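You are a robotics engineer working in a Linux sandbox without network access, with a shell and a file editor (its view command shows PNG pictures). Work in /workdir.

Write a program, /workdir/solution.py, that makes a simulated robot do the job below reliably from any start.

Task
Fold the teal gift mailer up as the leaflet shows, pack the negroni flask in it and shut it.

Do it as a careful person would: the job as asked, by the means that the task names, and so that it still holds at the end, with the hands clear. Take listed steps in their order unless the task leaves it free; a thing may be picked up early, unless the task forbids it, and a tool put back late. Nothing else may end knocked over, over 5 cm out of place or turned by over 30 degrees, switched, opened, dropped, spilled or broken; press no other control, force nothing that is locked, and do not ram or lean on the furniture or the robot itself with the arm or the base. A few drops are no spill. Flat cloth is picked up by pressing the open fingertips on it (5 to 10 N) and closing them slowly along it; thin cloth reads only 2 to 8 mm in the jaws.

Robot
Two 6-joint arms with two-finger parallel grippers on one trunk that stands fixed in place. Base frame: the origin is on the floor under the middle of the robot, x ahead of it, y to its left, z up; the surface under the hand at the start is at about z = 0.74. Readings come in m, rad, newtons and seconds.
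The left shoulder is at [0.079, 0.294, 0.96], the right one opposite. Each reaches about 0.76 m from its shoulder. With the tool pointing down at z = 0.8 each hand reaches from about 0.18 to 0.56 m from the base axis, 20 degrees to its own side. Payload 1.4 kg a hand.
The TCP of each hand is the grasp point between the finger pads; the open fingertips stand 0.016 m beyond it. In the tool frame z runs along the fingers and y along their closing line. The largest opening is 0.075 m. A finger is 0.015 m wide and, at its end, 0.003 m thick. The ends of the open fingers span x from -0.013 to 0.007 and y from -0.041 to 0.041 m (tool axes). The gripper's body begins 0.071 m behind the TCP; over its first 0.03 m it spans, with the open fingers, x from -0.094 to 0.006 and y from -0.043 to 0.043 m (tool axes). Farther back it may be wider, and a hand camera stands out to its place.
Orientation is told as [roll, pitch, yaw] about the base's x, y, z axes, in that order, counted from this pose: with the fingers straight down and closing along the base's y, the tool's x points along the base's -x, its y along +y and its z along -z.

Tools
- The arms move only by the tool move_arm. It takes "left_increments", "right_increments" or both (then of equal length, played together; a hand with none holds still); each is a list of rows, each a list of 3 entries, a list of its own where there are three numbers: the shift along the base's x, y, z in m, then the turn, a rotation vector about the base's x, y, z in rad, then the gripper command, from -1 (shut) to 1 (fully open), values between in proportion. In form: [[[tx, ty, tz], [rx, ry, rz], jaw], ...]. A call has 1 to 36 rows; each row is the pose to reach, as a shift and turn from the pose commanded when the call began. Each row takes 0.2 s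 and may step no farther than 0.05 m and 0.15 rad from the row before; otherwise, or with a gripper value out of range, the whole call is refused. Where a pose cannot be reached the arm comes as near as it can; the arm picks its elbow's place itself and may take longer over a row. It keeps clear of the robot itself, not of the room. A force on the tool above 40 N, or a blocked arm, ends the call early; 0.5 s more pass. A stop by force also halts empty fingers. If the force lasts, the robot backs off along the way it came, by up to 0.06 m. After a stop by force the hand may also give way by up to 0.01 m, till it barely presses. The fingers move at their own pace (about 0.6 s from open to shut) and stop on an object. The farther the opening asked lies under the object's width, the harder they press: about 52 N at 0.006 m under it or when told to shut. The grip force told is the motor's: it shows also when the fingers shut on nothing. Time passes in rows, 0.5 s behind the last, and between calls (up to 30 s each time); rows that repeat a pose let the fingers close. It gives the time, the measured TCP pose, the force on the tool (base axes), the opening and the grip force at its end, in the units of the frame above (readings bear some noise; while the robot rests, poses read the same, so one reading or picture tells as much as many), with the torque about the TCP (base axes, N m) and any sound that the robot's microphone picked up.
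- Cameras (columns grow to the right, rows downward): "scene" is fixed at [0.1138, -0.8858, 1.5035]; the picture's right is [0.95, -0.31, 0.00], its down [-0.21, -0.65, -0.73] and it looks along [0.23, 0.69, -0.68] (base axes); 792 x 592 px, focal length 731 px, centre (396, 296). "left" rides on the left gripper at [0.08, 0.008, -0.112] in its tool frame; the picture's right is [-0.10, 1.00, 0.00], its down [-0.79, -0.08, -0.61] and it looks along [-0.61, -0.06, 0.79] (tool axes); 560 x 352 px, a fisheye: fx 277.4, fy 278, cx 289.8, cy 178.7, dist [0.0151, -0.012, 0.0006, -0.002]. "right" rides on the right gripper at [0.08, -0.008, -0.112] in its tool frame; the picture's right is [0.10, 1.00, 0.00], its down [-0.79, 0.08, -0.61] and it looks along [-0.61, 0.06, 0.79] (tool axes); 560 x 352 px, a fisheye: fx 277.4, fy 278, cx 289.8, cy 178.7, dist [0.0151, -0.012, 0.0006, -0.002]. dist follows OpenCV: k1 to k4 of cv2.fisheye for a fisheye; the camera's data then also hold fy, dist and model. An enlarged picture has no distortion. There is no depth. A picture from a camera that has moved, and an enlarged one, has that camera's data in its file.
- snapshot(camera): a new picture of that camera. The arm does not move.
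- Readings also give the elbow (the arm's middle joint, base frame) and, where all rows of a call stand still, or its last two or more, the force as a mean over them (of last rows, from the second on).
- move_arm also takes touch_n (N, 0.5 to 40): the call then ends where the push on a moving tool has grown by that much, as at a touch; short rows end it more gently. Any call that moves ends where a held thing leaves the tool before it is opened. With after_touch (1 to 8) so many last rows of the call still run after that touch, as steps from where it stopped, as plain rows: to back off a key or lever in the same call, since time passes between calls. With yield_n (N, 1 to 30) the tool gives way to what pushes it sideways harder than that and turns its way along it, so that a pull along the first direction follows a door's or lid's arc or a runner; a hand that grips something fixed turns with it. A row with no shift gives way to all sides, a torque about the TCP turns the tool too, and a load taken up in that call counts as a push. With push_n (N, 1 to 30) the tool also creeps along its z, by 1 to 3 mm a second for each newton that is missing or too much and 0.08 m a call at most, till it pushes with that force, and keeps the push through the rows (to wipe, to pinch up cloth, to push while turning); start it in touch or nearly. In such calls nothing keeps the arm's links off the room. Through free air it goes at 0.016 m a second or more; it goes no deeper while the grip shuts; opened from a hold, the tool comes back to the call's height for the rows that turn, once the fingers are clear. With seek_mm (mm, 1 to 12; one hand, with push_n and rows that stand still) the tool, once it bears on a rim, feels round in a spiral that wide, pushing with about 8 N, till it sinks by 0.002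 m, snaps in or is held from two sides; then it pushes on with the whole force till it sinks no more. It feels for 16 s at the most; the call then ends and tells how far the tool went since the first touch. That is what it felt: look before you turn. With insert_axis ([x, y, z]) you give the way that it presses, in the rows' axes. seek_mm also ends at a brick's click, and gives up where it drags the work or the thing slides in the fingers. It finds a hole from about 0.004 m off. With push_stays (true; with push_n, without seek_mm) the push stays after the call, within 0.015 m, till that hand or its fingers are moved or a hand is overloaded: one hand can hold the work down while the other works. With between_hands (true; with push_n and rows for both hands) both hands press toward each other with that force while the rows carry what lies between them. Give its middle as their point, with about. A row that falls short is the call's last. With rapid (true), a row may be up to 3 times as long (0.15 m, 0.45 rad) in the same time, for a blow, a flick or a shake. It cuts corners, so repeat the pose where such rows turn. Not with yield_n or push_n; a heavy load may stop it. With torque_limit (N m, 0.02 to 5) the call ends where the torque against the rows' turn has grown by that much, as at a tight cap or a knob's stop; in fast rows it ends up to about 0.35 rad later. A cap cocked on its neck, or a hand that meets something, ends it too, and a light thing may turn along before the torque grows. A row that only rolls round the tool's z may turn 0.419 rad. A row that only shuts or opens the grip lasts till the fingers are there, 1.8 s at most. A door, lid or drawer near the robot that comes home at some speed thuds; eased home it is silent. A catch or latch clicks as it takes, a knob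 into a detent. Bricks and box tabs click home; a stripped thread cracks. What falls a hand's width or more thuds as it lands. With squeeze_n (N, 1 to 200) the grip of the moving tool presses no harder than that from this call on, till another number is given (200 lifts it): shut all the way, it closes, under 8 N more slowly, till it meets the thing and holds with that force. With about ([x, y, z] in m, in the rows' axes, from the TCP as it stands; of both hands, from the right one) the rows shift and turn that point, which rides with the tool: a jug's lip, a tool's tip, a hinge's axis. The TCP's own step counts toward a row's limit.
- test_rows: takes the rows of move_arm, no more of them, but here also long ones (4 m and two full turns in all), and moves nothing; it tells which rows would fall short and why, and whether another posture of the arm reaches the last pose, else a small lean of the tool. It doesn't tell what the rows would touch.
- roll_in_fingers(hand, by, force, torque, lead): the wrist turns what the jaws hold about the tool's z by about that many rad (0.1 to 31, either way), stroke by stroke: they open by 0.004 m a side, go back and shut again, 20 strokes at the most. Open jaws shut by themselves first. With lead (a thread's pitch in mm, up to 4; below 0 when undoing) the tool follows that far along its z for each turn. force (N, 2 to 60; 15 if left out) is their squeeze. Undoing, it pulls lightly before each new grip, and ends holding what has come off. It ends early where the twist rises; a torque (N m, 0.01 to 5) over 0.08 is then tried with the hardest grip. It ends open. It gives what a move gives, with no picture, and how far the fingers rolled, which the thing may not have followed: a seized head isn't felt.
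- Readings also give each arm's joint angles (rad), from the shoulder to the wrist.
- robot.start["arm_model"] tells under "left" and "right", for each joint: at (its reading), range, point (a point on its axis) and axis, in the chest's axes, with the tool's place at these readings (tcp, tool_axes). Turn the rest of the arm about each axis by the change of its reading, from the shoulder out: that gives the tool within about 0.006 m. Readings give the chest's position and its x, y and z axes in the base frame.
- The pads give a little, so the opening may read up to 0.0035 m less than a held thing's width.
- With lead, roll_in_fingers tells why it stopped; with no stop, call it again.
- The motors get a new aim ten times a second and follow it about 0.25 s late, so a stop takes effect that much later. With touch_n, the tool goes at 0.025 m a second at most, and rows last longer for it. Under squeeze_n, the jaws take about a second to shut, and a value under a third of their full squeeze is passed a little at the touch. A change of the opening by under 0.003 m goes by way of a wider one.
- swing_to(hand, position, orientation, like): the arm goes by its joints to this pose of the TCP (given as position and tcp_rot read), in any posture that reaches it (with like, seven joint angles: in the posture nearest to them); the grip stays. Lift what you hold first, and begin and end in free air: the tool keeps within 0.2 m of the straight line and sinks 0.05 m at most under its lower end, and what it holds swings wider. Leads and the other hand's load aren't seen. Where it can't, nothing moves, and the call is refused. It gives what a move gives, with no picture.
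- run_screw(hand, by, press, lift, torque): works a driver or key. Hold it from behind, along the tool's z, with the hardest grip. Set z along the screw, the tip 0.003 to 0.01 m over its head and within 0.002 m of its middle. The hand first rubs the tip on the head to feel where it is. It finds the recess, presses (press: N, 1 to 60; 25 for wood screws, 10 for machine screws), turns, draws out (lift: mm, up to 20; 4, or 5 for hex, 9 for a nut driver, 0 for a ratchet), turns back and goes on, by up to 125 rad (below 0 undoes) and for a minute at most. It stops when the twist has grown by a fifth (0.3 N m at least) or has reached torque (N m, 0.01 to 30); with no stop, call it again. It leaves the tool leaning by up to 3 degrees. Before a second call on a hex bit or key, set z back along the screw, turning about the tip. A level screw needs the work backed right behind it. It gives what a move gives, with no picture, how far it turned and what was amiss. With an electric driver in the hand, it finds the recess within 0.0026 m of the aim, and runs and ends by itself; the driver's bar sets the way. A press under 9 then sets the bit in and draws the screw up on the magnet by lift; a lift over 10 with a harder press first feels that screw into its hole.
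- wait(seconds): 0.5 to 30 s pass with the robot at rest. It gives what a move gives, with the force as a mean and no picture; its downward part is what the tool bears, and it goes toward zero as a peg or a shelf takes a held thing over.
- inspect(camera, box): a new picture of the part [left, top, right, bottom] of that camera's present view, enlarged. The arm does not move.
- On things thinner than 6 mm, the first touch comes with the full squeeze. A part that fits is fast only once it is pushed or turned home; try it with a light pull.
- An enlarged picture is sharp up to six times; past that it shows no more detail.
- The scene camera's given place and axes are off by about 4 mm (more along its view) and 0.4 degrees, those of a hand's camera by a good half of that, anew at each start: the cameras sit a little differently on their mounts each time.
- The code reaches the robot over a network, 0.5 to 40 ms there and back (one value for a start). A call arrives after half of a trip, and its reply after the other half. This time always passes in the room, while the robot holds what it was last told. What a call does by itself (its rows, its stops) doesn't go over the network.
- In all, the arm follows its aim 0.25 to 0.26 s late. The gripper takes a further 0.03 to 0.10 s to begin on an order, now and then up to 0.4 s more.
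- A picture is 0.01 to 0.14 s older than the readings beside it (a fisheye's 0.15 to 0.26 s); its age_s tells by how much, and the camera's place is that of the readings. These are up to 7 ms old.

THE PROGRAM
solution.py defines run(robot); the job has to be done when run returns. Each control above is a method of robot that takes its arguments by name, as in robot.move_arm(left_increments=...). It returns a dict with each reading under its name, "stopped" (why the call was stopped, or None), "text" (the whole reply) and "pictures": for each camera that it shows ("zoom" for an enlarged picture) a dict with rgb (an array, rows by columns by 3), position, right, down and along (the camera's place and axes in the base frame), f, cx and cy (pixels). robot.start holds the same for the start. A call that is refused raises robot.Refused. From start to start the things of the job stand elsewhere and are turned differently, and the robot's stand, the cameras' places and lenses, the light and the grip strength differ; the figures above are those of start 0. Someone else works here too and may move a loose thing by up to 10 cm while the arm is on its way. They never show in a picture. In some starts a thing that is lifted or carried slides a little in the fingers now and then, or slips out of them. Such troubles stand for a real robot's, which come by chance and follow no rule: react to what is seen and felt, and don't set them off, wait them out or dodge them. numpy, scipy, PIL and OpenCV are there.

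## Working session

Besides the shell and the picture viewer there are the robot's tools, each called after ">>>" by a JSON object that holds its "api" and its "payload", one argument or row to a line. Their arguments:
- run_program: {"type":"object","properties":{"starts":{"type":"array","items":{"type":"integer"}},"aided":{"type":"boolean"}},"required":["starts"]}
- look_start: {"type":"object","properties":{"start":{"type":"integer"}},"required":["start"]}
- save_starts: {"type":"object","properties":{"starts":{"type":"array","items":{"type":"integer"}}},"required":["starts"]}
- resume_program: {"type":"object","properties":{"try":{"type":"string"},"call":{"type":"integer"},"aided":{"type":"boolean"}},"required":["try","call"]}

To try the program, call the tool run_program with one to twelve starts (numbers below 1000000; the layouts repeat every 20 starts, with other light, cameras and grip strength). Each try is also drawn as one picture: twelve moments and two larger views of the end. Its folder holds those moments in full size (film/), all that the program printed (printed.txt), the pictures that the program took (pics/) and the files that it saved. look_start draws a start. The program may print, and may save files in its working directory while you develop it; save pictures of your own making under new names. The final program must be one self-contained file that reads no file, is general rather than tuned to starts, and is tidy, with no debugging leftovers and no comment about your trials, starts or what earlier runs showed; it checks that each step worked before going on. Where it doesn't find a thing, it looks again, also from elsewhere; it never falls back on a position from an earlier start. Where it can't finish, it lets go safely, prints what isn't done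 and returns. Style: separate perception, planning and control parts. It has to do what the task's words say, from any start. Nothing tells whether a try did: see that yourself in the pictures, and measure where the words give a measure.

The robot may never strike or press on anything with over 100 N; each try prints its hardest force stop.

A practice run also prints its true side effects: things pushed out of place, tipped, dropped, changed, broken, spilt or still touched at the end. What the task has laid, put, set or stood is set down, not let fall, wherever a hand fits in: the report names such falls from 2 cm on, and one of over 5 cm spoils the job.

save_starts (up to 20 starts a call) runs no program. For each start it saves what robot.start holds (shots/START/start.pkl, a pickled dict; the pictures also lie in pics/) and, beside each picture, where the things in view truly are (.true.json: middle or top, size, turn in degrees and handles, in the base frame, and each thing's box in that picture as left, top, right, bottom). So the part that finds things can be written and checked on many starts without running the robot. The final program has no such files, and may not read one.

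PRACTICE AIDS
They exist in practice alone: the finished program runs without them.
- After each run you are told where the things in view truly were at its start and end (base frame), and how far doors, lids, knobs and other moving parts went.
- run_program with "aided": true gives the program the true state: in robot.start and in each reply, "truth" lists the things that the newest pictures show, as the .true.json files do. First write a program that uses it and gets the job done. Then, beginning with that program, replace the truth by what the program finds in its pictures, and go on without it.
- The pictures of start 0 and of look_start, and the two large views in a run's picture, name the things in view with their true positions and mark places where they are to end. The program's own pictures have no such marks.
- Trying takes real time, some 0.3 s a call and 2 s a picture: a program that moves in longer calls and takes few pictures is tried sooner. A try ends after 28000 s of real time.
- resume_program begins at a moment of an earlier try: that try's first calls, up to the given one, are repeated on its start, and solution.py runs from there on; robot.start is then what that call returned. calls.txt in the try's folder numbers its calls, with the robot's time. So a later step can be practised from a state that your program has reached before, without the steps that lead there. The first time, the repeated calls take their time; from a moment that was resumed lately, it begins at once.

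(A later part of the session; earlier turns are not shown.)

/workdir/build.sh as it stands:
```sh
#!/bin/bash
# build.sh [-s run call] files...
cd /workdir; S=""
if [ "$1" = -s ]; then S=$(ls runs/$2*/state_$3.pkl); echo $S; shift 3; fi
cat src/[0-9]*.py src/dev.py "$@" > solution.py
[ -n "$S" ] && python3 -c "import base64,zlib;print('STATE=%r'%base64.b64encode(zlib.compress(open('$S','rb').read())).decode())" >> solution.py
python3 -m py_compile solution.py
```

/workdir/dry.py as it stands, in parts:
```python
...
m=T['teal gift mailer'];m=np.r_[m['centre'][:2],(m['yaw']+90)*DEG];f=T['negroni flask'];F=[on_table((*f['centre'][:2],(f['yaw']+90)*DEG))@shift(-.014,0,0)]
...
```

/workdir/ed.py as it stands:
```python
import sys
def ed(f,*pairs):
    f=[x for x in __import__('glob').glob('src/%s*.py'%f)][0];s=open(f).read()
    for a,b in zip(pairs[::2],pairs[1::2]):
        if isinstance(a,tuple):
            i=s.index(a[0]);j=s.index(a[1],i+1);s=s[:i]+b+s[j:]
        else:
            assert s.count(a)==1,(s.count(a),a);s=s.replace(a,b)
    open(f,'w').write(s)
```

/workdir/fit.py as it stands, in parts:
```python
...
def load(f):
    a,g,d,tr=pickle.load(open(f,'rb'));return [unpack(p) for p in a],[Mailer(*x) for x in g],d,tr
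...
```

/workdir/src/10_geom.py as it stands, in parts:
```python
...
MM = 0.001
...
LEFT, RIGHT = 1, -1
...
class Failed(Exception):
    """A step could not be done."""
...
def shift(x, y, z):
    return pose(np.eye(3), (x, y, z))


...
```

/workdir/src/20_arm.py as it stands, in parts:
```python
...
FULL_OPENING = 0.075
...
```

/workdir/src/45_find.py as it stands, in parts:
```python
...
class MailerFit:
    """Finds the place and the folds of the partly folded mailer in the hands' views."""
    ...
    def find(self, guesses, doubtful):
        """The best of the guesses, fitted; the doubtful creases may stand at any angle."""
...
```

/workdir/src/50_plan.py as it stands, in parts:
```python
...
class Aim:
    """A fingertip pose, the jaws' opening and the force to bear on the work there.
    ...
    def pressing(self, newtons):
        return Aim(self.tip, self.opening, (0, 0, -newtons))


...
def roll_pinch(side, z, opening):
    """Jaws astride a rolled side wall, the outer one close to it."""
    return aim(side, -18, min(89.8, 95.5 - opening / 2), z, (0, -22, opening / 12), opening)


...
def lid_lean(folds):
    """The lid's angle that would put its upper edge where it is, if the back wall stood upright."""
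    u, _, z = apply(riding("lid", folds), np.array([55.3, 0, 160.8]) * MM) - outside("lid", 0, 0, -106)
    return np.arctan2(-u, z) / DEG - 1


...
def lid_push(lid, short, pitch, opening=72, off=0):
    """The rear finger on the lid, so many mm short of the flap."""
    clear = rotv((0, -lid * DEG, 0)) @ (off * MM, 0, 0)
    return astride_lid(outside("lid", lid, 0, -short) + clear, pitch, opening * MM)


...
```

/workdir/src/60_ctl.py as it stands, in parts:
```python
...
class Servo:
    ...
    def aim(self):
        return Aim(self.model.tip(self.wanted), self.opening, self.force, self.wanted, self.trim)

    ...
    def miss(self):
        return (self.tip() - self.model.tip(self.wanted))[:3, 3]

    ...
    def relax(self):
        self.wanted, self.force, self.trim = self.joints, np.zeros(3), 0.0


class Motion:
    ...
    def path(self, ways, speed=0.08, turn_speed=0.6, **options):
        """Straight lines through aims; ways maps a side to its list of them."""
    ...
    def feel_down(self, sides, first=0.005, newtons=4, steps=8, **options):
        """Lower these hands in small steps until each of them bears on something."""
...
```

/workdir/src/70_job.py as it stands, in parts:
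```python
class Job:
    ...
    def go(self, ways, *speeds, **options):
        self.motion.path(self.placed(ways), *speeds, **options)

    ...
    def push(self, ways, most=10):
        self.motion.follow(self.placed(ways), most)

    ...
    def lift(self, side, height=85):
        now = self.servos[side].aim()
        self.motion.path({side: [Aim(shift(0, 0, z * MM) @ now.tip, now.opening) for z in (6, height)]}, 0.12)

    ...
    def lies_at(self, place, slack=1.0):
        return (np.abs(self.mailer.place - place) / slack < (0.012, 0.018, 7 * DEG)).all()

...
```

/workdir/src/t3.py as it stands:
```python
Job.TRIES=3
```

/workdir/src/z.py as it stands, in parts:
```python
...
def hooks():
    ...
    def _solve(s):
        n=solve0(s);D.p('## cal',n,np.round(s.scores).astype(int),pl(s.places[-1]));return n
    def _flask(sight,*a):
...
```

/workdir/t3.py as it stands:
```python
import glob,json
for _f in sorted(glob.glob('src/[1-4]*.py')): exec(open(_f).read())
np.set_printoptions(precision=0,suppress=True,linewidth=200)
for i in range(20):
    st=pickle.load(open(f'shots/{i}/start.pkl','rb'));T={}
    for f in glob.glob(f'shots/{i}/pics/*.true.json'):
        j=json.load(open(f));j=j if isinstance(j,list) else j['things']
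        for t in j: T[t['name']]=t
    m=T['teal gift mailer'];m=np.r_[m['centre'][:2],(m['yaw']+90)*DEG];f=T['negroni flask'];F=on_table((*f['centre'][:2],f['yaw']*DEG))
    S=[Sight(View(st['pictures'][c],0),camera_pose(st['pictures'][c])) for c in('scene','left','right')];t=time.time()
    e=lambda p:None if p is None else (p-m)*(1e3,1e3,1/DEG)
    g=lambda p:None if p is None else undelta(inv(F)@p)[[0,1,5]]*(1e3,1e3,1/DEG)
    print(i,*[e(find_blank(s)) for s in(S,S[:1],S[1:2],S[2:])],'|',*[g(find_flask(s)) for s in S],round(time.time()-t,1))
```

```bash
cd /workdir; F=$(grep -l "class MailerFit" src/4*.py); awk '/class MailerFit/{f=1} f' $F | sed -n 1,175p
```

```text
class MailerFit:
    """Finds the place and the folds of the partly folded mailer in the hands' views."""

    def __init__(self, sights):
        self.sights = sights

    def coverage(self, mailer):
        """Teal pixels within the mailer's outline, less the others there."""
        frames = mailer.panel_frames()
        points = np.vstack([apply(frames[name], panel.border) for name, panel in PANELS.items()])
        ends = np.cumsum([len(panel.border) for panel in PANELS.values()])[:-1]
        total = 0.0
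        for sight in self.sights:
            mask = np.zeros(sight.teal.shape, np.uint8)
            for outline in np.split(np.int32(sight.pixels(points).clip(-2000, 2000) * 8), ends):
                cv2.fillPoly(mask, [outline], 1, shift=3)
            total += cv2.mean(sight.teal, mask)[0] * cv2.countNonZero(mask)
        return total

    def slide(self, mailer, steps):
        """Move the mailer over the table to where it covers the teal best."""
        best = self.coverage(mailer)
        for step in steps:
            for _ in range(8):
                before = best
                for move in np.vstack([np.eye(3), -np.eye(3)]) * step * (1, 1, 7):
                    trial = Mailer(mailer.place + move, mailer.folds)
                    score = self.coverage(trial)
                    if score > best:
                        best, mailer = score, trial
                if best == before:
                    break
        return best, mailer

    def edges(self, sight, mailer, names, unseen=()):
        """The points of these panels' edges at which the teal should be seen to end.

        Gives for each its panel, its place on it, its pixel and the way out of the teal.
        """
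        frames, parts = mailer.panel_frames(), []
        for name in names:
            panel, frame = PANELS[name], frames[name]
            eye = apply(inv(frame), sight.eye)
            local = panel.edge + (0, 0, THICK * (eye[2] > THICK / 2))
            ray = eye - local
            cut_shows = panel.cut & ((ray * panel.out).sum(1) > 0.3 * np.linalg.norm(ray, axis=1))
            faces = np.abs(ray[:, 2]) > 0.08 * np.linalg.norm(ray, axis=1)
            out = np.where(cut_shows[:, None], (0, 0, np.sign(THICK / 2 - eye[2])), panel.out)
            turn = frame[:3, :3].T
            parts.append((np.full(len(local), ORDER[name]), local, apply(frame, local), out @ turn,
                          panel.out[:, [1, 0, 2]] * (-1, 1, 0) @ turn, cut_shows, faces))
        owner, local, points, out, along, cut_shows, faces = (np.concatenate(part) for part in zip(*parts))
        turn = sight.to_camera[:3, :3].T
        pixels, normals = sight.view.edge_normals(apply(sight.to_camera, points), along @ turn, out @ turn)
        aside = cross(along, points - sight.eye)
        aside *= (np.sign((aside * out).sum(1)) / (np.linalg.norm(aside, axis=1) + 1e-9))[:, None]
        beyond = sight.eye + 4 * (points + 0.0035 * aside - sight.eye)
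        usable, backed = sight.sees(pixels), np.zeros(len(points), bool)
        for name, panel in PANELS.items():
            if name in unseen:
                continue
            back = inv(frames[name])
            eye, other = apply(back, sight.eye), owner != ORDER[name]
            usable &= ~(other & panel.solid.hides(eye, apply(back, points), -0.0003))
            backed |= other & panel.solid.hides(eye, apply(back, beyond))
        usable &= np.where(backed, cut_shows, faces)
        return owner[usable], local[usable], pixels[usable], normals[usable]

    @staticmethod
    def teal_ends(sight, pixels, normals, reach):
        """How far along each normal the teal ends, and whether it does so within reach."""
        if not len(pixels):
            return np.zeros(0), np.zeros(0, bool)
        steps = np.arange(-reach - 4, reach + 4.1, 0.5)
        strip = sum(sight.view.colours((pixels + k * normals[:, ::-1] * (1, -1))[:, None]
                                       + normals[:, None] * steps[:, None]) for k in (-1.5, 0, 1.5)) / 3
        strip = cv2.GaussianBlur(strip, (5, 1), 1.0)
        teal = tealness(strip)
        share = teal / (strip.mean(2) + 8)
        inside = np.roll(share, 4, 1)
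        ends = (inside > 0.25) & (np.roll(share, -3, 1) < 0.6 * inside)
        drop = np.roll(teal, 2, 1) - np.roll(teal, -2, 1)
        _, offset, height = peaks((drop * cv2.dilate(np.uint8(ends), np.ones((1, 3))))[:, 8:-8], steps[8:-8])
        return offset, height > 4

    def scan(self, mailer, crease):
        """The mailer with this crease at the angle that suits the pictures best."""
        names = [name for name in PANELS if crease in LINEAGE[name]]
        others = [self.edges(sight, mailer, set(PANELS) - set(names), names)[2] for sight in self.sights]

        def merit(trial):
            total = self.coverage(trial) / 60
            for sight, taken in zip(self.sights, others):
                pixels, normals = self.edges(sight, trial, names)[2:]
                offset, found = self.teal_ends(sight, pixels, normals, 3)
                own = np.linalg.norm(pixels[:, None] - taken, axis=2).min(1, initial=9) > 3
                total += np.where(found, own * (1.1 - np.abs(offset) / 4), -0.5).sum()
            return total

        angles = np.arange(-25.0, 91 if crease == "lid" else 115, 5)
        return max((mailer.folded({crease: angle}) for angle in angles), key=merit)

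    def refine(self, mailer, reaches=(8, 5, 3, 3)):
        """Fit place and folds to the edges; also gives the share of the edges that agree."""
        start = np.r_[mailer.place, [mailer.folds[name] * DEG for name in CREASES]]
        state, prior = start, np.r_[0.02, 0.02, 0.2, [1.5 * DEG] * len(CREASES)] ** -2
        for reach in reaches:
            frames = np.array(list(mailer.panel_frames().values()))
            rows, misses, count = [], [], 1
            for sight in self.sights:
                owner, local, pixels, normals = self.edges(sight, mailer, PANELS)
                offset, found = self.teal_ends(sight, pixels, normals, reach)
                points = np.einsum("nij,nj->ni", frames[owner, :3, :3], local) + frames[owner, :3, 3]
                rate = np.array([((sight.pixels(points + 1e-5 * way) - pixels) * normals).sum(1)
                                 for way in np.eye(3)]).T / 1e-5
                columns = [rate[:, 0], rate[:, 1], cross(points - frames[0, :3, 3], rate)[:, 2]]
                for name in CREASES:
                    frame, panel = frames[ORDER[name]], PANELS[name]
                    carried = np.array([name in LINEAGE[other] for other in PANELS])[owner]
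                    columns.append(cross(points - apply(frame, panel.hinge), rate)
                                   @ (frame[:3, :3] @ panel.axis) * carried)
                rows.append(np.array(columns).T[found])
                misses.append(offset[found])
                count += len(found)
            jac, miss, step = np.vstack(rows), np.concatenate(misses), np.zeros(len(state))
            for scale in (reach, reach / 2, reach / 3, reach / 3):
                weight = 0.5 / (1 + ((miss - jac @ step) / scale) ** 2)
                step = np.linalg.solve(jac.T @ (jac * weight[:, None]) + np.diag(prior),
                                       jac.T @ (weight * miss) - prior * (state - start))
            state = state + step
            mailer = Mailer(state[:3], dict(zip(CREASES, state[3:] / DEG)))
        return mailer, (np.abs(miss - jac @ step) < 1.5).sum() / count

    def find(self, guesses, doubtful):
        """The best of the guesses, fitted; the doubtful creases may stand at any angle."""
        mailer = max((self.slide(guess, (0.016, 0.008, 0.004, 0.002)) for guess in guesses),
                     key=lambda result: result[0])[1]
        mailer, agreement = self.refine(mailer)
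        for _ in range(2 * bool(doubtful)):
            for crease in doubtful:
                mailer = self.scan(mailer, crease)
            mailer, agreement = self.refine(mailer)
        return mailer, agreement
```

```bash
cd /workdir && grep -n "class Places" -A32 src/50_plan.py; grep -n "def roll_push" -A50 src/50_plan.py; awk '($1>=338 && $1<=354)' runs/089_start58/dev.txt | grep -v "^##\|^==" | cut -c1-170; awk '/#### step 10/{f=1} /#### step 11/{f=0} f' runs/089_start58/dev.txt | grep "^## [0-9]* fit" | cut -c1-200
```

```text
435:class Places:
436-    """Where the mailer lies for each kind of work at a site; the left arm needs room to lean out beside it."""
437-
438-    def __init__(self, site, table):
439-        def clear(place):
440-            return place + (0, np.clip(table.off_wall(place + [(0, 0.415, 0)]), -0.05, 0), 0)
441-
442-        self.flat, self.walls, self.lid = FLAT_PLACE + site, WALL_PLACE + site, LID_PLACE + 0.55 * site
443-        self.ears = {LEFT: clear(EAR_PLACE[LEFT] + site), RIGHT: EAR_PLACE[RIGHT] + site * (1, 0.6, 1)}
444-        self.sides = {LEFT: clear(ROLL_PLACE[LEFT] + site),
445-                      RIGHT: ROLL_PLACE[RIGHT] + (site[0], 0.6 * site[1], 2.3 * site[1])}
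446-
447-
448-def grips_in_reach(arm, table, flask):
449-    for grip in flask_grips():
450-        take = flask @ grip
451-        if leeway(arm, table, [flask_hover(take), Aim(shift(0, 0, 0.04) @ take), Aim(take)]) > 0.1:
452-            yield grip, take
453-
454-
455-def plan_parking(arm, table, flask, spots):
456-    """A grip on the flask, and the hand's poses on the way to one of the spots."""
457-    for grip, take in grips_in_reach(arm, table, flask):
458-        for end in (spot @ grip for spot in spots):
459-            if leeway(arm, table, [flask_hover(end), Aim(shift(0, 0, 0.04) @ end), Aim(end), Aim(take)]) > 0.1:
460-                return grip, [Aim(shift(0, 0, 0.014) @ tip) for tip in (take, end)]
461-    return None
462-
463-
464-def passes(mailer, aims):
465-    """Whether a hand that holds the flask keeps clear of the mailer along these aims."""
466-    solids = mailer.solids()
467-    return not any(clearances(hand_solids(blend(a.tip, b.tip, part), FLASK_WIDTH), solids, 0.01)
267:def roll_push(side, outer, bend, along, out, opening=0):
268-    """The inner finger on the outside of an inner wall."""
269-    goal = aim(side, -18, *(side_wall_point(outer, bend, along) + 3 * unit(outer + bend - 90)),
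270-               (0, -22, out), opening)
271-    return Aim(goal.tip @ shift(0, side * goal.opening / 2, 0), goal.opening)
272-
273-
274-def roll_ways(side, start):
275-    """A hand's ways to a side wall, and up with it until its inner part reaches over the ears."""
276-    keys = ((0, 9, 66, 45), (0, 13, 38, 45), (8, 24, 37, 45), (25, 38, 32, 42), (50, 44, 30, 34),
277-            (70, 45, 32, 25, 18), (86, 50, 34, 15, 36), (90, 80, 36, 8, 52), (90, 108, 37, 4, 50))
278-    if start < 25:
279-        come = [aim(side, -18, 230, 50, (0, -20, 40)), aim(side, -18, 226, 20, (0, -22, 45))]
280-    else:
281-        come, keys = [roll_push(side, start - 20, 25, 45, 35), roll_push(side, start - 5, 25, 38, 35)], keys[4:]
282-    return come, [roll_push(side, *key) for key in keys]
283-
284-
285-def reroll_ways(side, start):
286-    """The same for a side wall that has been rolled and has sprung open: the outer finger raises it."""
287-    def at(outer, out, opening, height=42):
288-        goal = aim(side, -18, *((93.2, 1.3) + height * unit(outer) + 1.5 * unit(outer - 90)), (0, -22, out), opening)
289-        return Aim(goal.tip @ shift(0, -side * goal.opening / 2, 0), goal.opening)
290-
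291-    start = np.clip(start, 40, 70)
292-    return ([at(start - 12, 45, 75, height) for height in (85, 44)],
293-            [at(*key) for key in ((start + 5, 42, 72), (76, 34, 70), (89, 24, 66), (89, 10, 50))]
294-            + [roll_push(side, 89, 122, 38, 4, 43)])
295-
296-
297-def roll_pinch(side, z, opening):
298-    """Jaws astride a rolled side wall, the outer one close to it."""
299-    return aim(side, -18, min(89.8, 95.5 - opening / 2), z, (0, -22, opening / 12), opening)
300-
301-
302-def ear_prop(side, wall, angle, opening=0, above=0):
303-    """Jaws astride a folded ear, by which they set its wall's angle."""
304-    u, z = (54, 1.3 + above) + 34 * unit(angle) + 30 * unit(angle + 90)
305-    lean = 55 - angle if wall == "back" else angle - 108
306-    return aim(side, TOWARD[wall] * (u - 0.3 * above), 91, z, (0, lean, 0), opening)
307-
308-
309-def back_wall_opened(mailer, angle):
310-    """The motion, in the base frame, of an upright back wall that leans out by this angle."""
311-    return mailer.frame @ riding("back", {"back": 90 - angle}) @ inv(mailer.frame)
312-
313-
314-UPRIGHT = panel_frames({"back": 90})
315-
316-
317-def riding(panel, folds):
339 roll_over>travel  r[-26,200,111] e[-1,-0,1] F[2,1,0] o29.9 l[-21,51,11] e[-4,1,-1] F[0,0,3] o0.0 B83/83/82/83 |  (397,41,-13.0) 
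340 roll_over>hold>feel_down  l[-17,50,7] e[0,-0,0] F[-0,0,2] o0.0 B83/83/83/83 |  (395,42,-14.0) 
341 roll_over>hold>feel_down  l[-16,50,6] e[1,-0,2] F[-3,0,6] o0.0 B83/83/83/83 |  (394,42,-15.0) 
342 roll_over>hold>feel_down  l[-17,49,4] e[0,-1,3] F[-3,3,20] o0.0 B85/83/83/83 |  (394,42,-15.0) 
343 roll_over>hold>bear  l[-18,50,3] e[-1,1,-2] F[-4,1,26] o0.0 B83/83/83/83 |  (394,42,-15.0) 
344 roll_over>pry_side_up>travel  r[-3,205,45] e[-1,0,0] F[-3,-0,1] o29.9 B83/83 |  (394,42,-15.0) 
345 roll_over>pry_side_up>pry  r[-4,199,10] e[-2,-0,0] F[-1,-1,2] o29.9 B82/83 |  (394,42,-15.0) 
346 roll_over>pry_side_up>pry>feel_down  r[-3,200,4] e[-0,1,-1] F[-2,1,2] o29.9 B82/83 |  (394,42,-15.0) 
347 roll_over>pry_side_up>pry>feel_down  r[-2,199,3] e[-0,0,1] F[0,-1,9] o29.7 B82/83 |  (394,42,-15.0) 
348 roll_over>pry_side_up>pry>feel_down  r[-3,199,2] e[-1,-0,3] F[-1,-3,17] o29.9 B82/83 |  (394,42,-15.0) 
349 roll_over>pry_side_up>pry  r[-2,190,4] e[0,-1,3] F[-3,-11,5] o30.8 B82/83 |  (394,42,-15.0) 
350 roll_over>pry_side_up>pry  r[-4,176,43] e[-2,-1,-2] F[1,-5,-1] o30.2 B82/83 | Rinner=15 Rtop=25 Router=4.2 (394,42,-15.0) 
351 roll_over>pry_side_up  r[-4,155,58] e[-1,6,-3] F[2,-2,-1] o30.1 B82/83 | Rtop=50 (394,42,-15.0) 
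353 roll_over>pry_side_up  r[-2,198,56] e[1,-0,-0] F[3,1,-1] o29.9 B84/83 | Rinner=2.8 Rtop=24 Router=-0.0 (395,42,-15.0) 
354 roll_over>pry_side_up>survey>swing>swing>turn_joints  r[-80,138,136] e[-0,-2,1] F[1,-1,-2] o74.7 B84/83/83/83 |  (395,42,-15.0) 
## 338 fit (404,46,-12.8) front=88 back=82 Lfear=89 Lbear=89 Louter=92 Ltop=21 Linner=97 Rfear=80 Rbear=82 Rwing=-3.4 Rtop=3.2 a=0.86 1s
## 355 fit (403,48,-15.3) front=88 back=81 Lfear=89 Lbear=89 Louter=92 Ltop=21 Linner=97 Rfear=80 Rbear=82 Rwing=-3.6 Rtop=15 Rinner=14 a=0.92 0s
## 361 fit (403,48,-15.6) front=88 back=81 Lfear=89 Lbear=89 Louter=92 Ltop=24 Linner=98 Rfear=80 Rbear=81 Rtop=14 Rinner=13 a=0.86 2s
## 367 fit (404,47,-13.6) front=88 back=81 Lfear=89 Lbear=89 Louter=91 Ltop=26 Linner=98 Rfear=80 Rbear=82 Rtop=16 Rinner=14 a=0.87 1s
## 401 fit (399,57,-14.2) front=87 back=84 Lfear=89 Lbear=89 Louter=90 Ltop=27 Linner=99 Rfear=89 Rbear=89 Router=89 Rtop=86 Rinner=93 a=0.89 2s
```

```bash
cd /workdir && cat > e90.py <<'EOF'
from ed import ed
ed('70',
'''    def lift(self, side, height=85):
        now = self.servos[side].aim()
        self.motion.path({side: [Aim(shift(0, 0, z * MM) @ now.tip, now.opening) for z in (6, height)]}, 0.12)

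    def hold(self, side, newtons, pull=0):
        """Press down on what lies under the fingertips, pulling it toward the robot."""
        self.motion.feel_down([side])
        self.motion.bear({side: self.mailer.frame[:3, :3] @ (-pull, 0, -newtons)})
''',
'''    def lift(self, side, height=85, opening=0):
        now = self.servos[side].aim()
        self.motion.path({side: [Aim(shift(0, 0, z * MM) @ now.tip, max(now.opening, opening))
                                 for z in (6, height)]}, 0.12)

    def bear(self, side, force):
        self.motion.bear({side: self.mailer.frame[:3, :3] @ force})

    def hold(self, side, newtons, drag=(0, 0)):
        """Press down on what lies under the fingertips, and drag at it."""
        self.motion.feel_down([side])
        self.bear(side, (*drag, -newtons))
''',
'self.hold(RIGHT, 13, 4)','self.hold(RIGHT, 13, (-4, 0))',
'self.motion.bear({LEFT: self.mailer.frame[:3, :3] @ (12, 0, -17)})','self.bear(LEFT, (12, 0, -17))',
'''        self.go({side: [roll_pinch(side, 4, 0).pressing(10)] * 5}, squeeze_n=4)
''',
'''        with suppress(Failed):
            self.go({side: [roll_pinch(side, 5, 0).pressing(7)]})
            self.go({side: [roll_pinch(side, 5, 0).pressing(7)] * 5}, squeeze_n=4)
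''',
'np.linspace(start, 150, 11)','np.linspace(start, 154, 11)',
'''        """Lower the lid from this lean and squeeze the flap in behind the front wall."""
        self.push({LEFT: [lid_push(*key) for key in ((-6, 17, -6), (5, 17, -8), (20, 17, -12), (35, 19, -16),
                                                     (47, 24, -18)) if key[0] > start]}, 6)
''',
'''        """Squeeze the flap in behind the front wall."""
''',
'''    def tuck_flap(self, start):
''',
'''    def lower_lid(self, start):
        """Push the lid half shut. Where a wing lands on the held wall, that wall is drawn farther out."""
        keys = ((-6, 17, -6), (5, 17, -8), (20, 17, -12), (35, 19, -16), (47, 24, -18))
        for outward in (5, 9, 12):
            self.bear(RIGHT, (1, -outward, -17))
            self.push({LEFT: [lid_push(*key) for key in keys if key[0] > start]}, 6)
            if (self.servos[LEFT].miss() @ self.mailer.frame[:3, 0]) < 0.007:
                return
            self.go({LEFT: [lid_push(*keys[2])]})
            start = keys[2][0]
        raise Failed("a wing does not go in")

    def tuck_flap(self):
''',
'''if not self.lies_at(self.places.lid) and self.mailer.folds["lid"] < 20:''',
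'''if not self.lies_at(self.places.lid, 1.3) and lid_lean(self.mailer.folds) < 3:''',
'''            self.hold(RIGHT, 19)
            try:
                if lean < 72:
                    self.tuck_flap(start)
                self.push({LEFT: [lid_push(80, 24, 6, 52), lid_push(85, 22, 5, 66), lid_push(88, 22, 10),
                                  lid_push(90, 22, 10).pressing(10)]}, 7)
            except Failed:
                self.servos[LEFT].relax()
                self.lift(LEFT, 125)
''',
'''            self.hold(RIGHT, 12)
            try:
                if lean < 72:
                    self.lower_lid(start)
                    self.tuck_flap()
                self.push({LEFT: [lid_push(80, 24, 6, 52), lid_push(85, 22, 5, 66), lid_push(88, 22, 10)]}, 7)
                self.motion.feel_down([LEFT], 0.002, 6)
                self.bear(LEFT, (-3, 0, -7))
            except Failed:
                self.servos[LEFT].relax()
                self.lift(LEFT, 125, FULL_OPENING)
''',
'> 175.5)','> 174.5)')
ed('50','(site[0], 0.6 * site[1], 2.3 * site[1])','(1.4 * site[0], 0.6 * site[1], 2.0 * site[1])')
EOF
python3 e90.py; grep -n "pickle\|scores" src/[0-9]*.py; head -5 src/dev.py; sed -i 's/91 if crease == "lid"/96 if crease == "lid"/' src/4*.py; ./build.sh; cat > fin.py <<'EOF'
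from fit import *
for f in sys.argv[1:]:
    s,g,d,tr=load('runs/'+f+'.pkl');m,a=MailerFit(s).find(g,d);print(f,'%.1f %.1f sum %.1f a=%.2f'%(m.folds['back'],m.folds['lid'],m.folds['back']+m.folds['lid'],a),tr and (round(tr[1]['back']),round(tr[1]['lid'])))
EOF
(timeout 100 python3 fin.py 088_start40/fit_{466,496,526} 089_start59/fit_457 089_start58/fit_{499,534} 089_start46/fit_448 089_start48/fit_564 089_start55/fit_471 089_start57/fit_437 &  timeout 100 python3 dry.py 18 10 16 | tail -12 & timeout 100 python3 dry.py 4 12 16 | tail -12; wait)
```

```text
src/10_geom.py:1:import pickle
src/40_see.py:145:            normal, pull, scores = np.diag(prior), prior * state, []
src/40_see.py:156:                scores.append(miss @ miss)
src/40_see.py:162:        self.scores = scores
src/40_see.py:163:        return sum(score < 60 for score, sighting in zip(scores, self.sightings)
import faulthandler,sys,traceback
np.set_printoptions(precision=1,suppress=True,linewidth=220)
SHORT={'front wall':'front','back wall':'back','lid':'lid','tuck flap':'flap'}
for _s in SIDES:
    for a,b in(('front ear','front ear'),('back ear','back ear'),('lid wing','wing'),('outer wall','outer'),('wall top','top'),('inner wall','inner')): SHORT[NAME[_s]+' '+a]=(b,_s)
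088_start40/fit_466 86.5 95.6 sum 182.1 a=0.79 (86, 84)
088_start40/fit_496 84.9 94.4 sum 179.4 a=0.82 (85, 85)
088_start40/fit_526 85.2 85.9 sum 171.1 a=0.74 (85, 85)
089_start59/fit_457 87.3 90.5 sum 177.8 a=0.78 (85, 98)
089_start58/fit_499 87.2 95.6 sum 182.8 a=0.75 (85, 98)
089_start58/fit_534 88.2 95.3 sum 183.5 a=0.73 (85, 98)
089_start46/fit_448 87.6 95.9 sum 183.5 a=0.83 (86, 96)
089_start48/fit_564 90.8 93.2 sum 184.0 a=0.87 (90, 93)
089_start55/fit_471 89.5 94.4 sum 183.9 a=0.81 (89, 94)
089_start57/fit_437 90.1 91.6 sum 181.7 a=0.80 (88, 94)
  take pitch -20 roll 0
  take pitch -20 roll 0
12 282 self.go(wing_turn(side, self.mailer, place, zip(angles, np.l [((room, -1, 0), 2), ((camera, plate), 14)]
13 289 self.go(wing_turn(side, self.mailer, place, zip(angles, np.l [((camera, rail), 10)]
14 300 self.travel({LEFT: [aim(LEFT, -55, 110, 200, (60, -25, 25),  [(((-1, (finger, -1, 0)), (outer, -1)), 2), (((-1, (finger, -1, 0)), (top, -1)), 2)]
15 327 self.lift(RIGHT, 60) [(((-1, (finger, -1, 0)), (outer, -1)), 2), (((-1, (finger, -1, 0)), (top, -1)), 2)]
dry done 4 328 555 [0. 0. 0.] [378.1  55.5] 87 [(89, 439), (180, -239)]
  take pitch -20 roll 0
10 207 self.play({s: [Aim(None, goal.opening, joints=ends[s] * part [(((finger, -1, 2), leaf), 9), (((finger, -1, 3), leaf), 9)]
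10 211 self.travel({side: [aim(side, -25, 200, 110, (0, -16, 15), 3 [(((1, (finger, 1, 2)), (wing, 1)), 3), (((1, (finger, 1, 2)), lid), 4)]
10 222 self.go({side: come}, 0.1) [((motor, leaf), 11)]
10 223 self.push({side: raising}) [((motor, leaf), 10)]
  take pitch -40 roll 0
12 282 self.go(wing_turn(side, self.mailer, place, zip(angles, np.l [((rail, camera), 10)]
13 289 self.go(wing_turn(side, self.mailer, place, zip(angles, np.l [((camera, rail), 10)]
14 294 self.travel({LEFT: [aim(LEFT, -30, 120, 215, (60, -12, 25),  [((room, 1, 0), 2)]
14 300 self.travel({LEFT: [aim(LEFT, -55, 110, 200, (60, -25, 25),  [(((-1, (finger, -1, 0)), (outer, -1)), 2), (((-1, (finger, -1, 0)), (top, -1)), 2)]
15 327 self.lift(RIGHT, 60) [(((-1, (finger, -1, 0)), (outer, -1)), 2), (((-1, (finger, -1, 0)), (top, -1)), 2)]
dry done 18 328 559 [  25. -100.    0.] [391.8  29.5] -97 [(135, -190)]
```

```bash
cd /workdir && sed -i 's/96 if crease == "lid"/91 if crease == "lid"/' src/4*.py; sed -i 's/np.linspace(start, 154, 11)/np.linspace(start, 153, 11)/' src/70_job.py; sed -i '1{/import pickle/d}' src/10_geom.py; sed -i '1s/.*/import faulthandler,sys,traceback,pickle/' src/dev.py; sed -i '/self.scores = scores/d' src/40_see.py; sed -i 's/np.round(s.scores).astype(int),//' src/z.py; head -22 src/10_geom.py; ./build.sh;  (timeout 100 python3 fin.py 088_start40/fit_{466,496,526} 089_start59/fit_457 089_start58/fit_{499,534} 089_start46/fit_448 089_start48/fit_564 089_start55/fit_471 089_start57/fit_437 & timeout 100 python3 dry.py 4 12 16 | tail -6; wait); ./build.sh src/z.py src/t3.py
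```

```text
import re
import time
from contextlib import suppress

import cv2
import numpy as np
from scipy.optimize import least_squares
from scipy.spatial import ConvexHull
from scipy.spatial.transform import Rotation

# =============================================================================
# Geometry
# =============================================================================

MM = 0.001
DEG = np.pi / 180
TABLE_Z = 0.74
LEFT, RIGHT = 1, -1
SIDES = (LEFT, RIGHT)
NAME = {LEFT: "left", RIGHT: "right"}
DOWN = np.diag([-1.0, 1.0, -1.0])

088_start40/fit_466 85.7 85.3 sum 171.0 a=0.81 (86, 84)
088_start40/fit_496 84.6 86.1 sum 170.7 a=0.81 (85, 85)
088_start40/fit_526 85.2 85.9 sum 171.1 a=0.74 (85, 85)
089_start59/fit_457 86.5 88.8 sum 175.3 a=0.78 (85, 98)
089_start58/fit_499 86.4 88.8 sum 175.2 a=0.76 (85, 98)
089_start58/fit_534 86.5 89.0 sum 175.6 a=0.72 (85, 98)
089_start46/fit_448 89.4 91.7 sum 181.1 a=0.81 (86, 96)
089_start48/fit_564 91.1 91.0 sum 182.0 a=0.86 (90, 93)
089_start55/fit_471 90.5 91.7 sum 182.3 a=0.81 (89, 94)
089_start57/fit_437 90.1 91.6 sum 181.7 a=0.80 (88, 94)
Traceback (most recent call last):
  File "/workdir/dry.py", line 3, in <module>
    import tool as TL
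  File "/workdir/tool.py", line 5, in <module>
    st=pickle.load(open('shots/0/start.pkl','rb'))
       ^^^^^^
NameError: name 'pickle' is not defined. Did you forget to import 'pickle'?
```

```bash
cd /workdir && sed -i 's/> 174.5)/> 174)/' src/70_job.py; sed -i '1i import pickle' tool.py; ./build.sh; timeout 40 python3 dry.py 4 14 16 | tail -2; ./build.sh src/z.py src/t3.py; mkdir -p keep; cp -r src keep/src090
```

```text
15 327 self.lift(RIGHT, 60) [(((-1, (finger, -1, 0)), (outer, -1)), 2), (((-1, (finger, -1, 0)), (top, -1)), 2)]
dry done 4 328 555 [0. 0. 0.] [378.1  55.5] 87 [(89, 439), (180, -239)]
```

>>> {"api": "run_program", "payload": {
  "starts": [44,51,62,63,65,67,69,72,74,76],
  "aided": true
}}

```text
start 44: the program ran to its end; ended at 640 s after 406 calls; force stops 0; side effects: none; picture: runs/090_start44/film.png
truly, at the start (base frame, m): teal gift mailer middle [0.343, -0.178, 0.741], turned -65.0 degrees; negroni flask middle [0.522, 0.067, 0.753], turned 84.0 degrees; teal gift mailer inside top [0.347, -0.177, 0.743], turned -65.0 degrees; teal gift mailer left inner wall middle [0.267, -0.013, 0.741], turned to 0.0 degrees (shut 90.0, open 0.0); teal gift mailer front wall middle [0.269, -0.212, 0.741], turned to 0.0 degrees (shut 90.0, open 0.0); teal gift mailer left wall top middle [0.279, -0.041, 0.741], turned to 0.0 degrees (shut 90.0, open 0.0); teal gift mailer right front ear middle [0.318, -0.315, 0.741], turned to -0.0 degrees (shut 90.0, open 0.0); teal gift mailer left outer wall middle [0.292, -0.069, 0.741], turned to -0.0 degrees (shut 90.0, open 0.0); teal gift mailer right outer wall middle [0.394, -0.288, 0.741], turned to -0.0 degrees (shut 90.0, open 0.0); teal gift mailer left back ear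 middle [0.368, -0.042, 0.741], turned to 0.0 degrees (shut 90.0, open 0.0); teal gift mailer right wall top middle [0.407, -0.316, 0.741], turned to 0.0 degrees (shut 90.0, open 0.0); teal gift mailer left front ear middle [0.223, -0.109, 0.741], turned to -0.0 degrees (shut 90.0, open 0.0); teal gift mailer back wall middle [0.417, -0.144, 0.741], turned to -0.0 degrees (shut 90.0, open 0.0); teal gift mailer right inner wall middle [0.42, -0.344, 0.741], turned to 0.0 degrees (shut 90.0, open 0.0); teal gift mailer right back ear middle [0.464, -0.248, 0.741], turned to 0.0 degrees (shut 90.0, open 0.0); teal gift mailer left lid wing middle [0.448, -0.018, 0.741], turned to 0.0 degrees (shut 90.0, open 0.0)
truly, at the end (base frame, m): teal gift mailer middle [0.355, 0.112, 0.741], turned -79.0 degrees; negroni flask middle [0.554, 0.352, 0.753], turned 90.0 degrees; teal gift mailer inside top [0.359, 0.113, 0.743], turned -79.0 degrees; teal gift mailer left wall top middle [0.338, 0.201, 0.797], turned to 88.2 degrees (shut 90.0, open 0.0); teal gift mailer left lid wing middle [0.394, 0.224, 0.85], turned to -1.1 degrees (shut 90.0, open 0.0); teal gift mailer left outer wall middle [0.337, 0.204, 0.769], turned to 89.5 degrees (shut 90.0, open 0.0); teal gift mailer left inner wall middle [0.338, 0.197, 0.77], turned to 91.1 degrees (shut 90.0, open 0.0); teal gift mailer right front ear middle [0.342, 0.013, 0.768], turned to 76.9 degrees (shut 90.0, open 0.0); teal gift mailer right inner wall middle [0.387, -0.057, 0.77], turned to -0.0 degrees (shut 90.0, open 0.0); teal gift mailer right lid wing middle [0.432, 0.023, 0.85], turned to 0.4 degrees (shut 90.0, open 0.0); teal gift mailer right wall top middle [0.383, -0.036, 0.749], turned to 38.2 degrees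 (shut 90.0, open 0.0); teal gift mailer right outer wall middle [0.378, -0.006, 0.744], turned to 5.1 degrees (shut 90.0, open 0.0); teal gift mailer right back ear middle [0.403, 0.027, 0.769], turned to 82.0 degrees (shut 90.0, open 0.0); teal gift mailer lid middle [0.413, 0.124, 0.849], turned to -0.7 degrees (shut 90.0, open 0.0); teal gift mailer tuck flap middle [0.417, 0.124, 0.925], turned to 0.3 degrees (shut 90.0, open 0.0); teal gift mailer front wall middle [0.301, 0.102, 0.769], turned to 89.5 degrees (shut 90.0, open 0.0)
truly, parts that move: teal gift mailer left inner wall turns from 90 (shut) to 0 (open) degrees: 0 at the start, -1.6 to 107.5 on the way, 91.1 at the end; teal gift mailer front wall turns from 90 (shut) to 0 (open) degrees: 0 at the start, 0 to 142.3 on the way, 89.5 at the end; teal gift mailer left wall top turns from 90 (shut) to 0 (open) degrees: 0 at the start, -1.6 to 97.9 on the way, 88.2 at the end; teal gift mailer right front ear turns from 90 (shut) to 0 (open) degrees: -0 at the start, -16.9 to 133.1 on the way, 76.9 at the end; teal gift mailer left outer wall turns from 90 (shut) to 0 (open) degrees: -0 at the start, -2.9 to 90.8 on the way, 89.5 at the end; teal gift mailer right outer wall turns from 90 (shut) to 0 (open) degrees: -0 at the start, -0 to 22.3 on the way, 5.1 at the end; teal gift mailer left back ear turns from 90 (shut) to 0 (open) degrees: 0 at the start, -5.3 to 144.2 on the way, 89.4 at the end; teal gift mailer right wall top turns from 90 (shut) to 0 (open) degrees: 0 at the start, 0 to 78.5 on the way, 38.2 at the end

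start 51: the program ran to its end; ended at 734 s after 436 calls; force stops 0; side effects: none; picture: runs/090_start51/film.png
truly, at the start (base frame, m): teal gift mailer middle [0.318, -0.037, 0.741], turned -87.0 degrees; negroni flask middle [0.543, 0.172, 0.753], turned 168.0 degrees; teal gift mailer inside top [0.322, -0.037, 0.743], turned -87.0 degrees; teal gift mailer right outer wall middle [0.324, -0.158, 0.741], turned to -0.0 degrees (shut 90.0, open 0.0); teal gift mailer right wall top middle [0.326, -0.189, 0.741], turned to 0.0 degrees (shut 90.0, open 0.0); teal gift mailer right front ear middle [0.244, -0.155, 0.741], turned to -0.0 degrees (shut 90.0, open 0.0); teal gift mailer right inner wall middle [0.327, -0.219, 0.741], turned to 0.0 degrees (shut 90.0, open 0.0); teal gift mailer right back ear middle [0.404, -0.147, 0.741], turned to 0.0 degrees (shut 90.0, open 0.0); teal gift mailer front wall middle [0.237, -0.042, 0.741], turned to -0.0 degrees (shut 90.0, open 0.0); teal gift mailer back wall middle [0.399, -0.033, 0.741], turned to -0.0 degrees (shut 90.0, open 0.0); teal gift mailer right lid wing middle [0.485, -0.131, 0.741], turned to 0.0 degrees (shut 90.0, open 0.0); teal gift mailer lid middle [0.479, -0.029, 0.741], turned to -0.0 degrees (shut 90.0, open 0.0); teal gift mailer left outer wall middle [0.311, 0.083, 0.741], turned to -0.0 degrees (shut 90.0, open 0.0); teal gift mailer left front ear middle [0.232, 0.072, 0.741], turned to -0.0 degrees (shut 90.0, open 0.0); teal gift mailer left back ear middle [0.392, 0.08, 0.741], turned to 0.0 degrees (shut 90.0, open 0.0); teal gift mailer left wall top middle [0.31, 0.114, 0.741], turned to 0.0 degrees (shut 90.0, open 0.0)
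truly, at the end (base frame, m): teal gift mailer left wall top middle [0.377, 0.162, 0.797], turned to 85.0 degrees (shut 90.0, open 0.0); teal gift mailer right wall top middle [0.387, -0.018, 0.796], turned to 93.3 degrees (shut 90.0, open 0.0); teal gift mailer right lid wing middle [0.387, -0.011, 0.774], turned to 87.6 degrees (shut 90.0, open 0.0); teal gift mailer left lid wing middle [0.377, 0.154, 0.774], turned to 88.9 degrees (shut 90.0, open 0.0); teal gift mailer right outer wall middle [0.387, -0.022, 0.769], turned to 89.5 degrees (shut 90.0, open 0.0); teal gift mailer left outer wall middle [0.376, 0.165, 0.769], turned to 89.5 degrees (shut 90.0, open 0.0); teal gift mailer left inner wall middle [0.377, 0.158, 0.77], turned to 94.2 degrees (shut 90.0, open 0.0); teal gift mailer right inner wall middle [0.387, -0.015, 0.769], turned to 87.1 degrees (shut 90.0, open 0.0); teal gift mailer lid middle [0.382, 0.072, 0.794], turned to 91.2 degrees (shut 90.0, open 0.0); teal gift mailer front wall middle [0.327, 0.068, 0.769], turned to 88.9 degrees (shut 90.0, open 0.0); teal gift mailer tuck flap middle [0.331, 0.069, 0.768], turned to 88.3 degrees (shut 90.0, open 0.0); teal gift mailer back wall middle [0.435, 0.075, 0.769], turned to 91.3 degrees (shut 90.0, open 0.0)
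truly, parts that move: teal gift mailer right outer wall turns from 90 (shut) to 0 (open) degrees: -0 at the start, -0.1 to 90.5 on the way, 89.5 at the end; teal gift mailer right wall top turns from 90 (shut) to 0 (open) degrees: 0 at the start, 0 to 98.8 on the way, 93.3 at the end; teal gift mailer right front ear turns from 90 (shut) to 0 (open) degrees: -0 at the start, -8.4 to 140.1 on the way, 89.5 at the end; teal gift mailer right inner wall turns from 90 (shut) to 0 (open) degrees: 0 at the start, 0 to 108 on the way, 87.1 at the end; teal gift mailer right back ear turns from 90 (shut) to 0 (open) degrees: 0 at the start, -3.6 to 143.5 on the way, 89.5 at the end; teal gift mailer front wall turns from 90 (shut) to 0 (open) degrees: -0 at the start, -0 to 138.8 on the way, 88.9 at the end; teal gift mailer back wall turns from 90 (shut) to 0 (open) degrees: -0 at the start, -0.1 to 137 on the way, 91.3 at the end; teal gift mailer right lid wing turns from 90 (shut) to 0 (open) degrees: 0 at the start, 0 to 151.9 on the way, 87.6 at the end

start 62: the program ran to its end; ended at 747 s after 451 calls; force stops 0; side effects: none; picture: runs/090_start62/film.png
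truly, at the start (base frame, m): teal gift mailer middle [0.309, -0.126, 0.741], turned -106.0 degrees; negroni flask middle [0.425, 0.216, 0.753], turned -114.0 degrees; teal gift mailer inside top [0.313, -0.127, 0.743], turned -106.0 degrees; teal gift mailer right back ear middle [0.356, -0.257, 0.741], turned to 0.0 degrees (shut 90.0, open 0.0); teal gift mailer back wall middle [0.388, -0.148, 0.741], turned to -0.0 degrees (shut 90.0, open 0.0); teal gift mailer right outer wall middle [0.276, -0.243, 0.741], turned to -0.0 degrees (shut 90.0, open 0.0); teal gift mailer right lid wing middle [0.438, -0.268, 0.741], turned to 0.0 degrees (shut 90.0, open 0.0); teal gift mailer right wall top middle [0.268, -0.273, 0.741], turned to 0.0 degrees (shut 90.0, open 0.0); teal gift mailer lid middle [0.464, -0.17, 0.741], turned to -0.0 degrees (shut 90.0, open 0.0); teal gift mailer right inner wall middle [0.26, -0.302, 0.741], turned to 0.0 degrees (shut 90.0, open 0.0); teal gift mailer right front ear middle [0.201, -0.214, 0.741], turned to -0.0 degrees (shut 90.0, open 0.0); teal gift mailer front wall middle [0.231, -0.105, 0.741], turned to 0.0 degrees (shut 90.0, open 0.0); teal gift mailer tuck flap middle [0.538, -0.19, 0.741], turned to -0.0 degrees (shut 90.0, open 0.0); teal gift mailer left back ear middle [0.417, -0.038, 0.741], turned to 0.0 degrees (shut 90.0, open 0.0); teal gift mailer left lid wing middle [0.493, -0.071, 0.741], turned to 0.0 degrees (shut 90.0, open 0.0); teal gift mailer left outer wall middle [0.341, -0.01, 0.741], turned to -0.0 degrees (shut 90.0, open 0.0)
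truly, at the end (base frame, m): teal gift mailer left wall top middle [0.367, 0.163, 0.797], turned to 82.5 degrees (shut 90.0, open 0.0); teal gift mailer right wall top middle [0.378, -0.018, 0.796], turned to 93.7 degrees (shut 90.0, open 0.0); teal gift mailer left lid wing middle [0.368, 0.155, 0.774], turned to 88.9 degrees (shut 90.0, open 0.0); teal gift mailer right lid wing middle [0.378, -0.01, 0.774], turned to 87.6 degrees (shut 90.0, open 0.0); teal gift mailer left outer wall middle [0.366, 0.166, 0.769], turned to 89.5 degrees (shut 90.0, open 0.0); teal gift mailer right outer wall middle [0.379, -0.021, 0.769], turned to 89.5 degrees (shut 90.0, open 0.0); teal gift mailer left inner wall middle [0.367, 0.159, 0.77], turned to 96.7 degrees (shut 90.0, open 0.0); teal gift mailer right inner wall middle [0.378, -0.014, 0.769], turned to 86.7 degrees (shut 90.0, open 0.0); teal gift mailer lid middle [0.373, 0.073, 0.794], turned to 91.2 degrees (shut 90.0, open 0.0); teal gift mailer front wall middle [0.318, 0.069, 0.769], turned to 88.5 degrees (shut 90.0, open 0.0); teal gift mailer tuck flap middle [0.321, 0.069, 0.768], turned to 88.3 degrees (shut 90.0, open 0.0); teal gift mailer back wall middle [0.426, 0.076, 0.769], turned to 91.3 degrees (shut 90.0, open 0.0)
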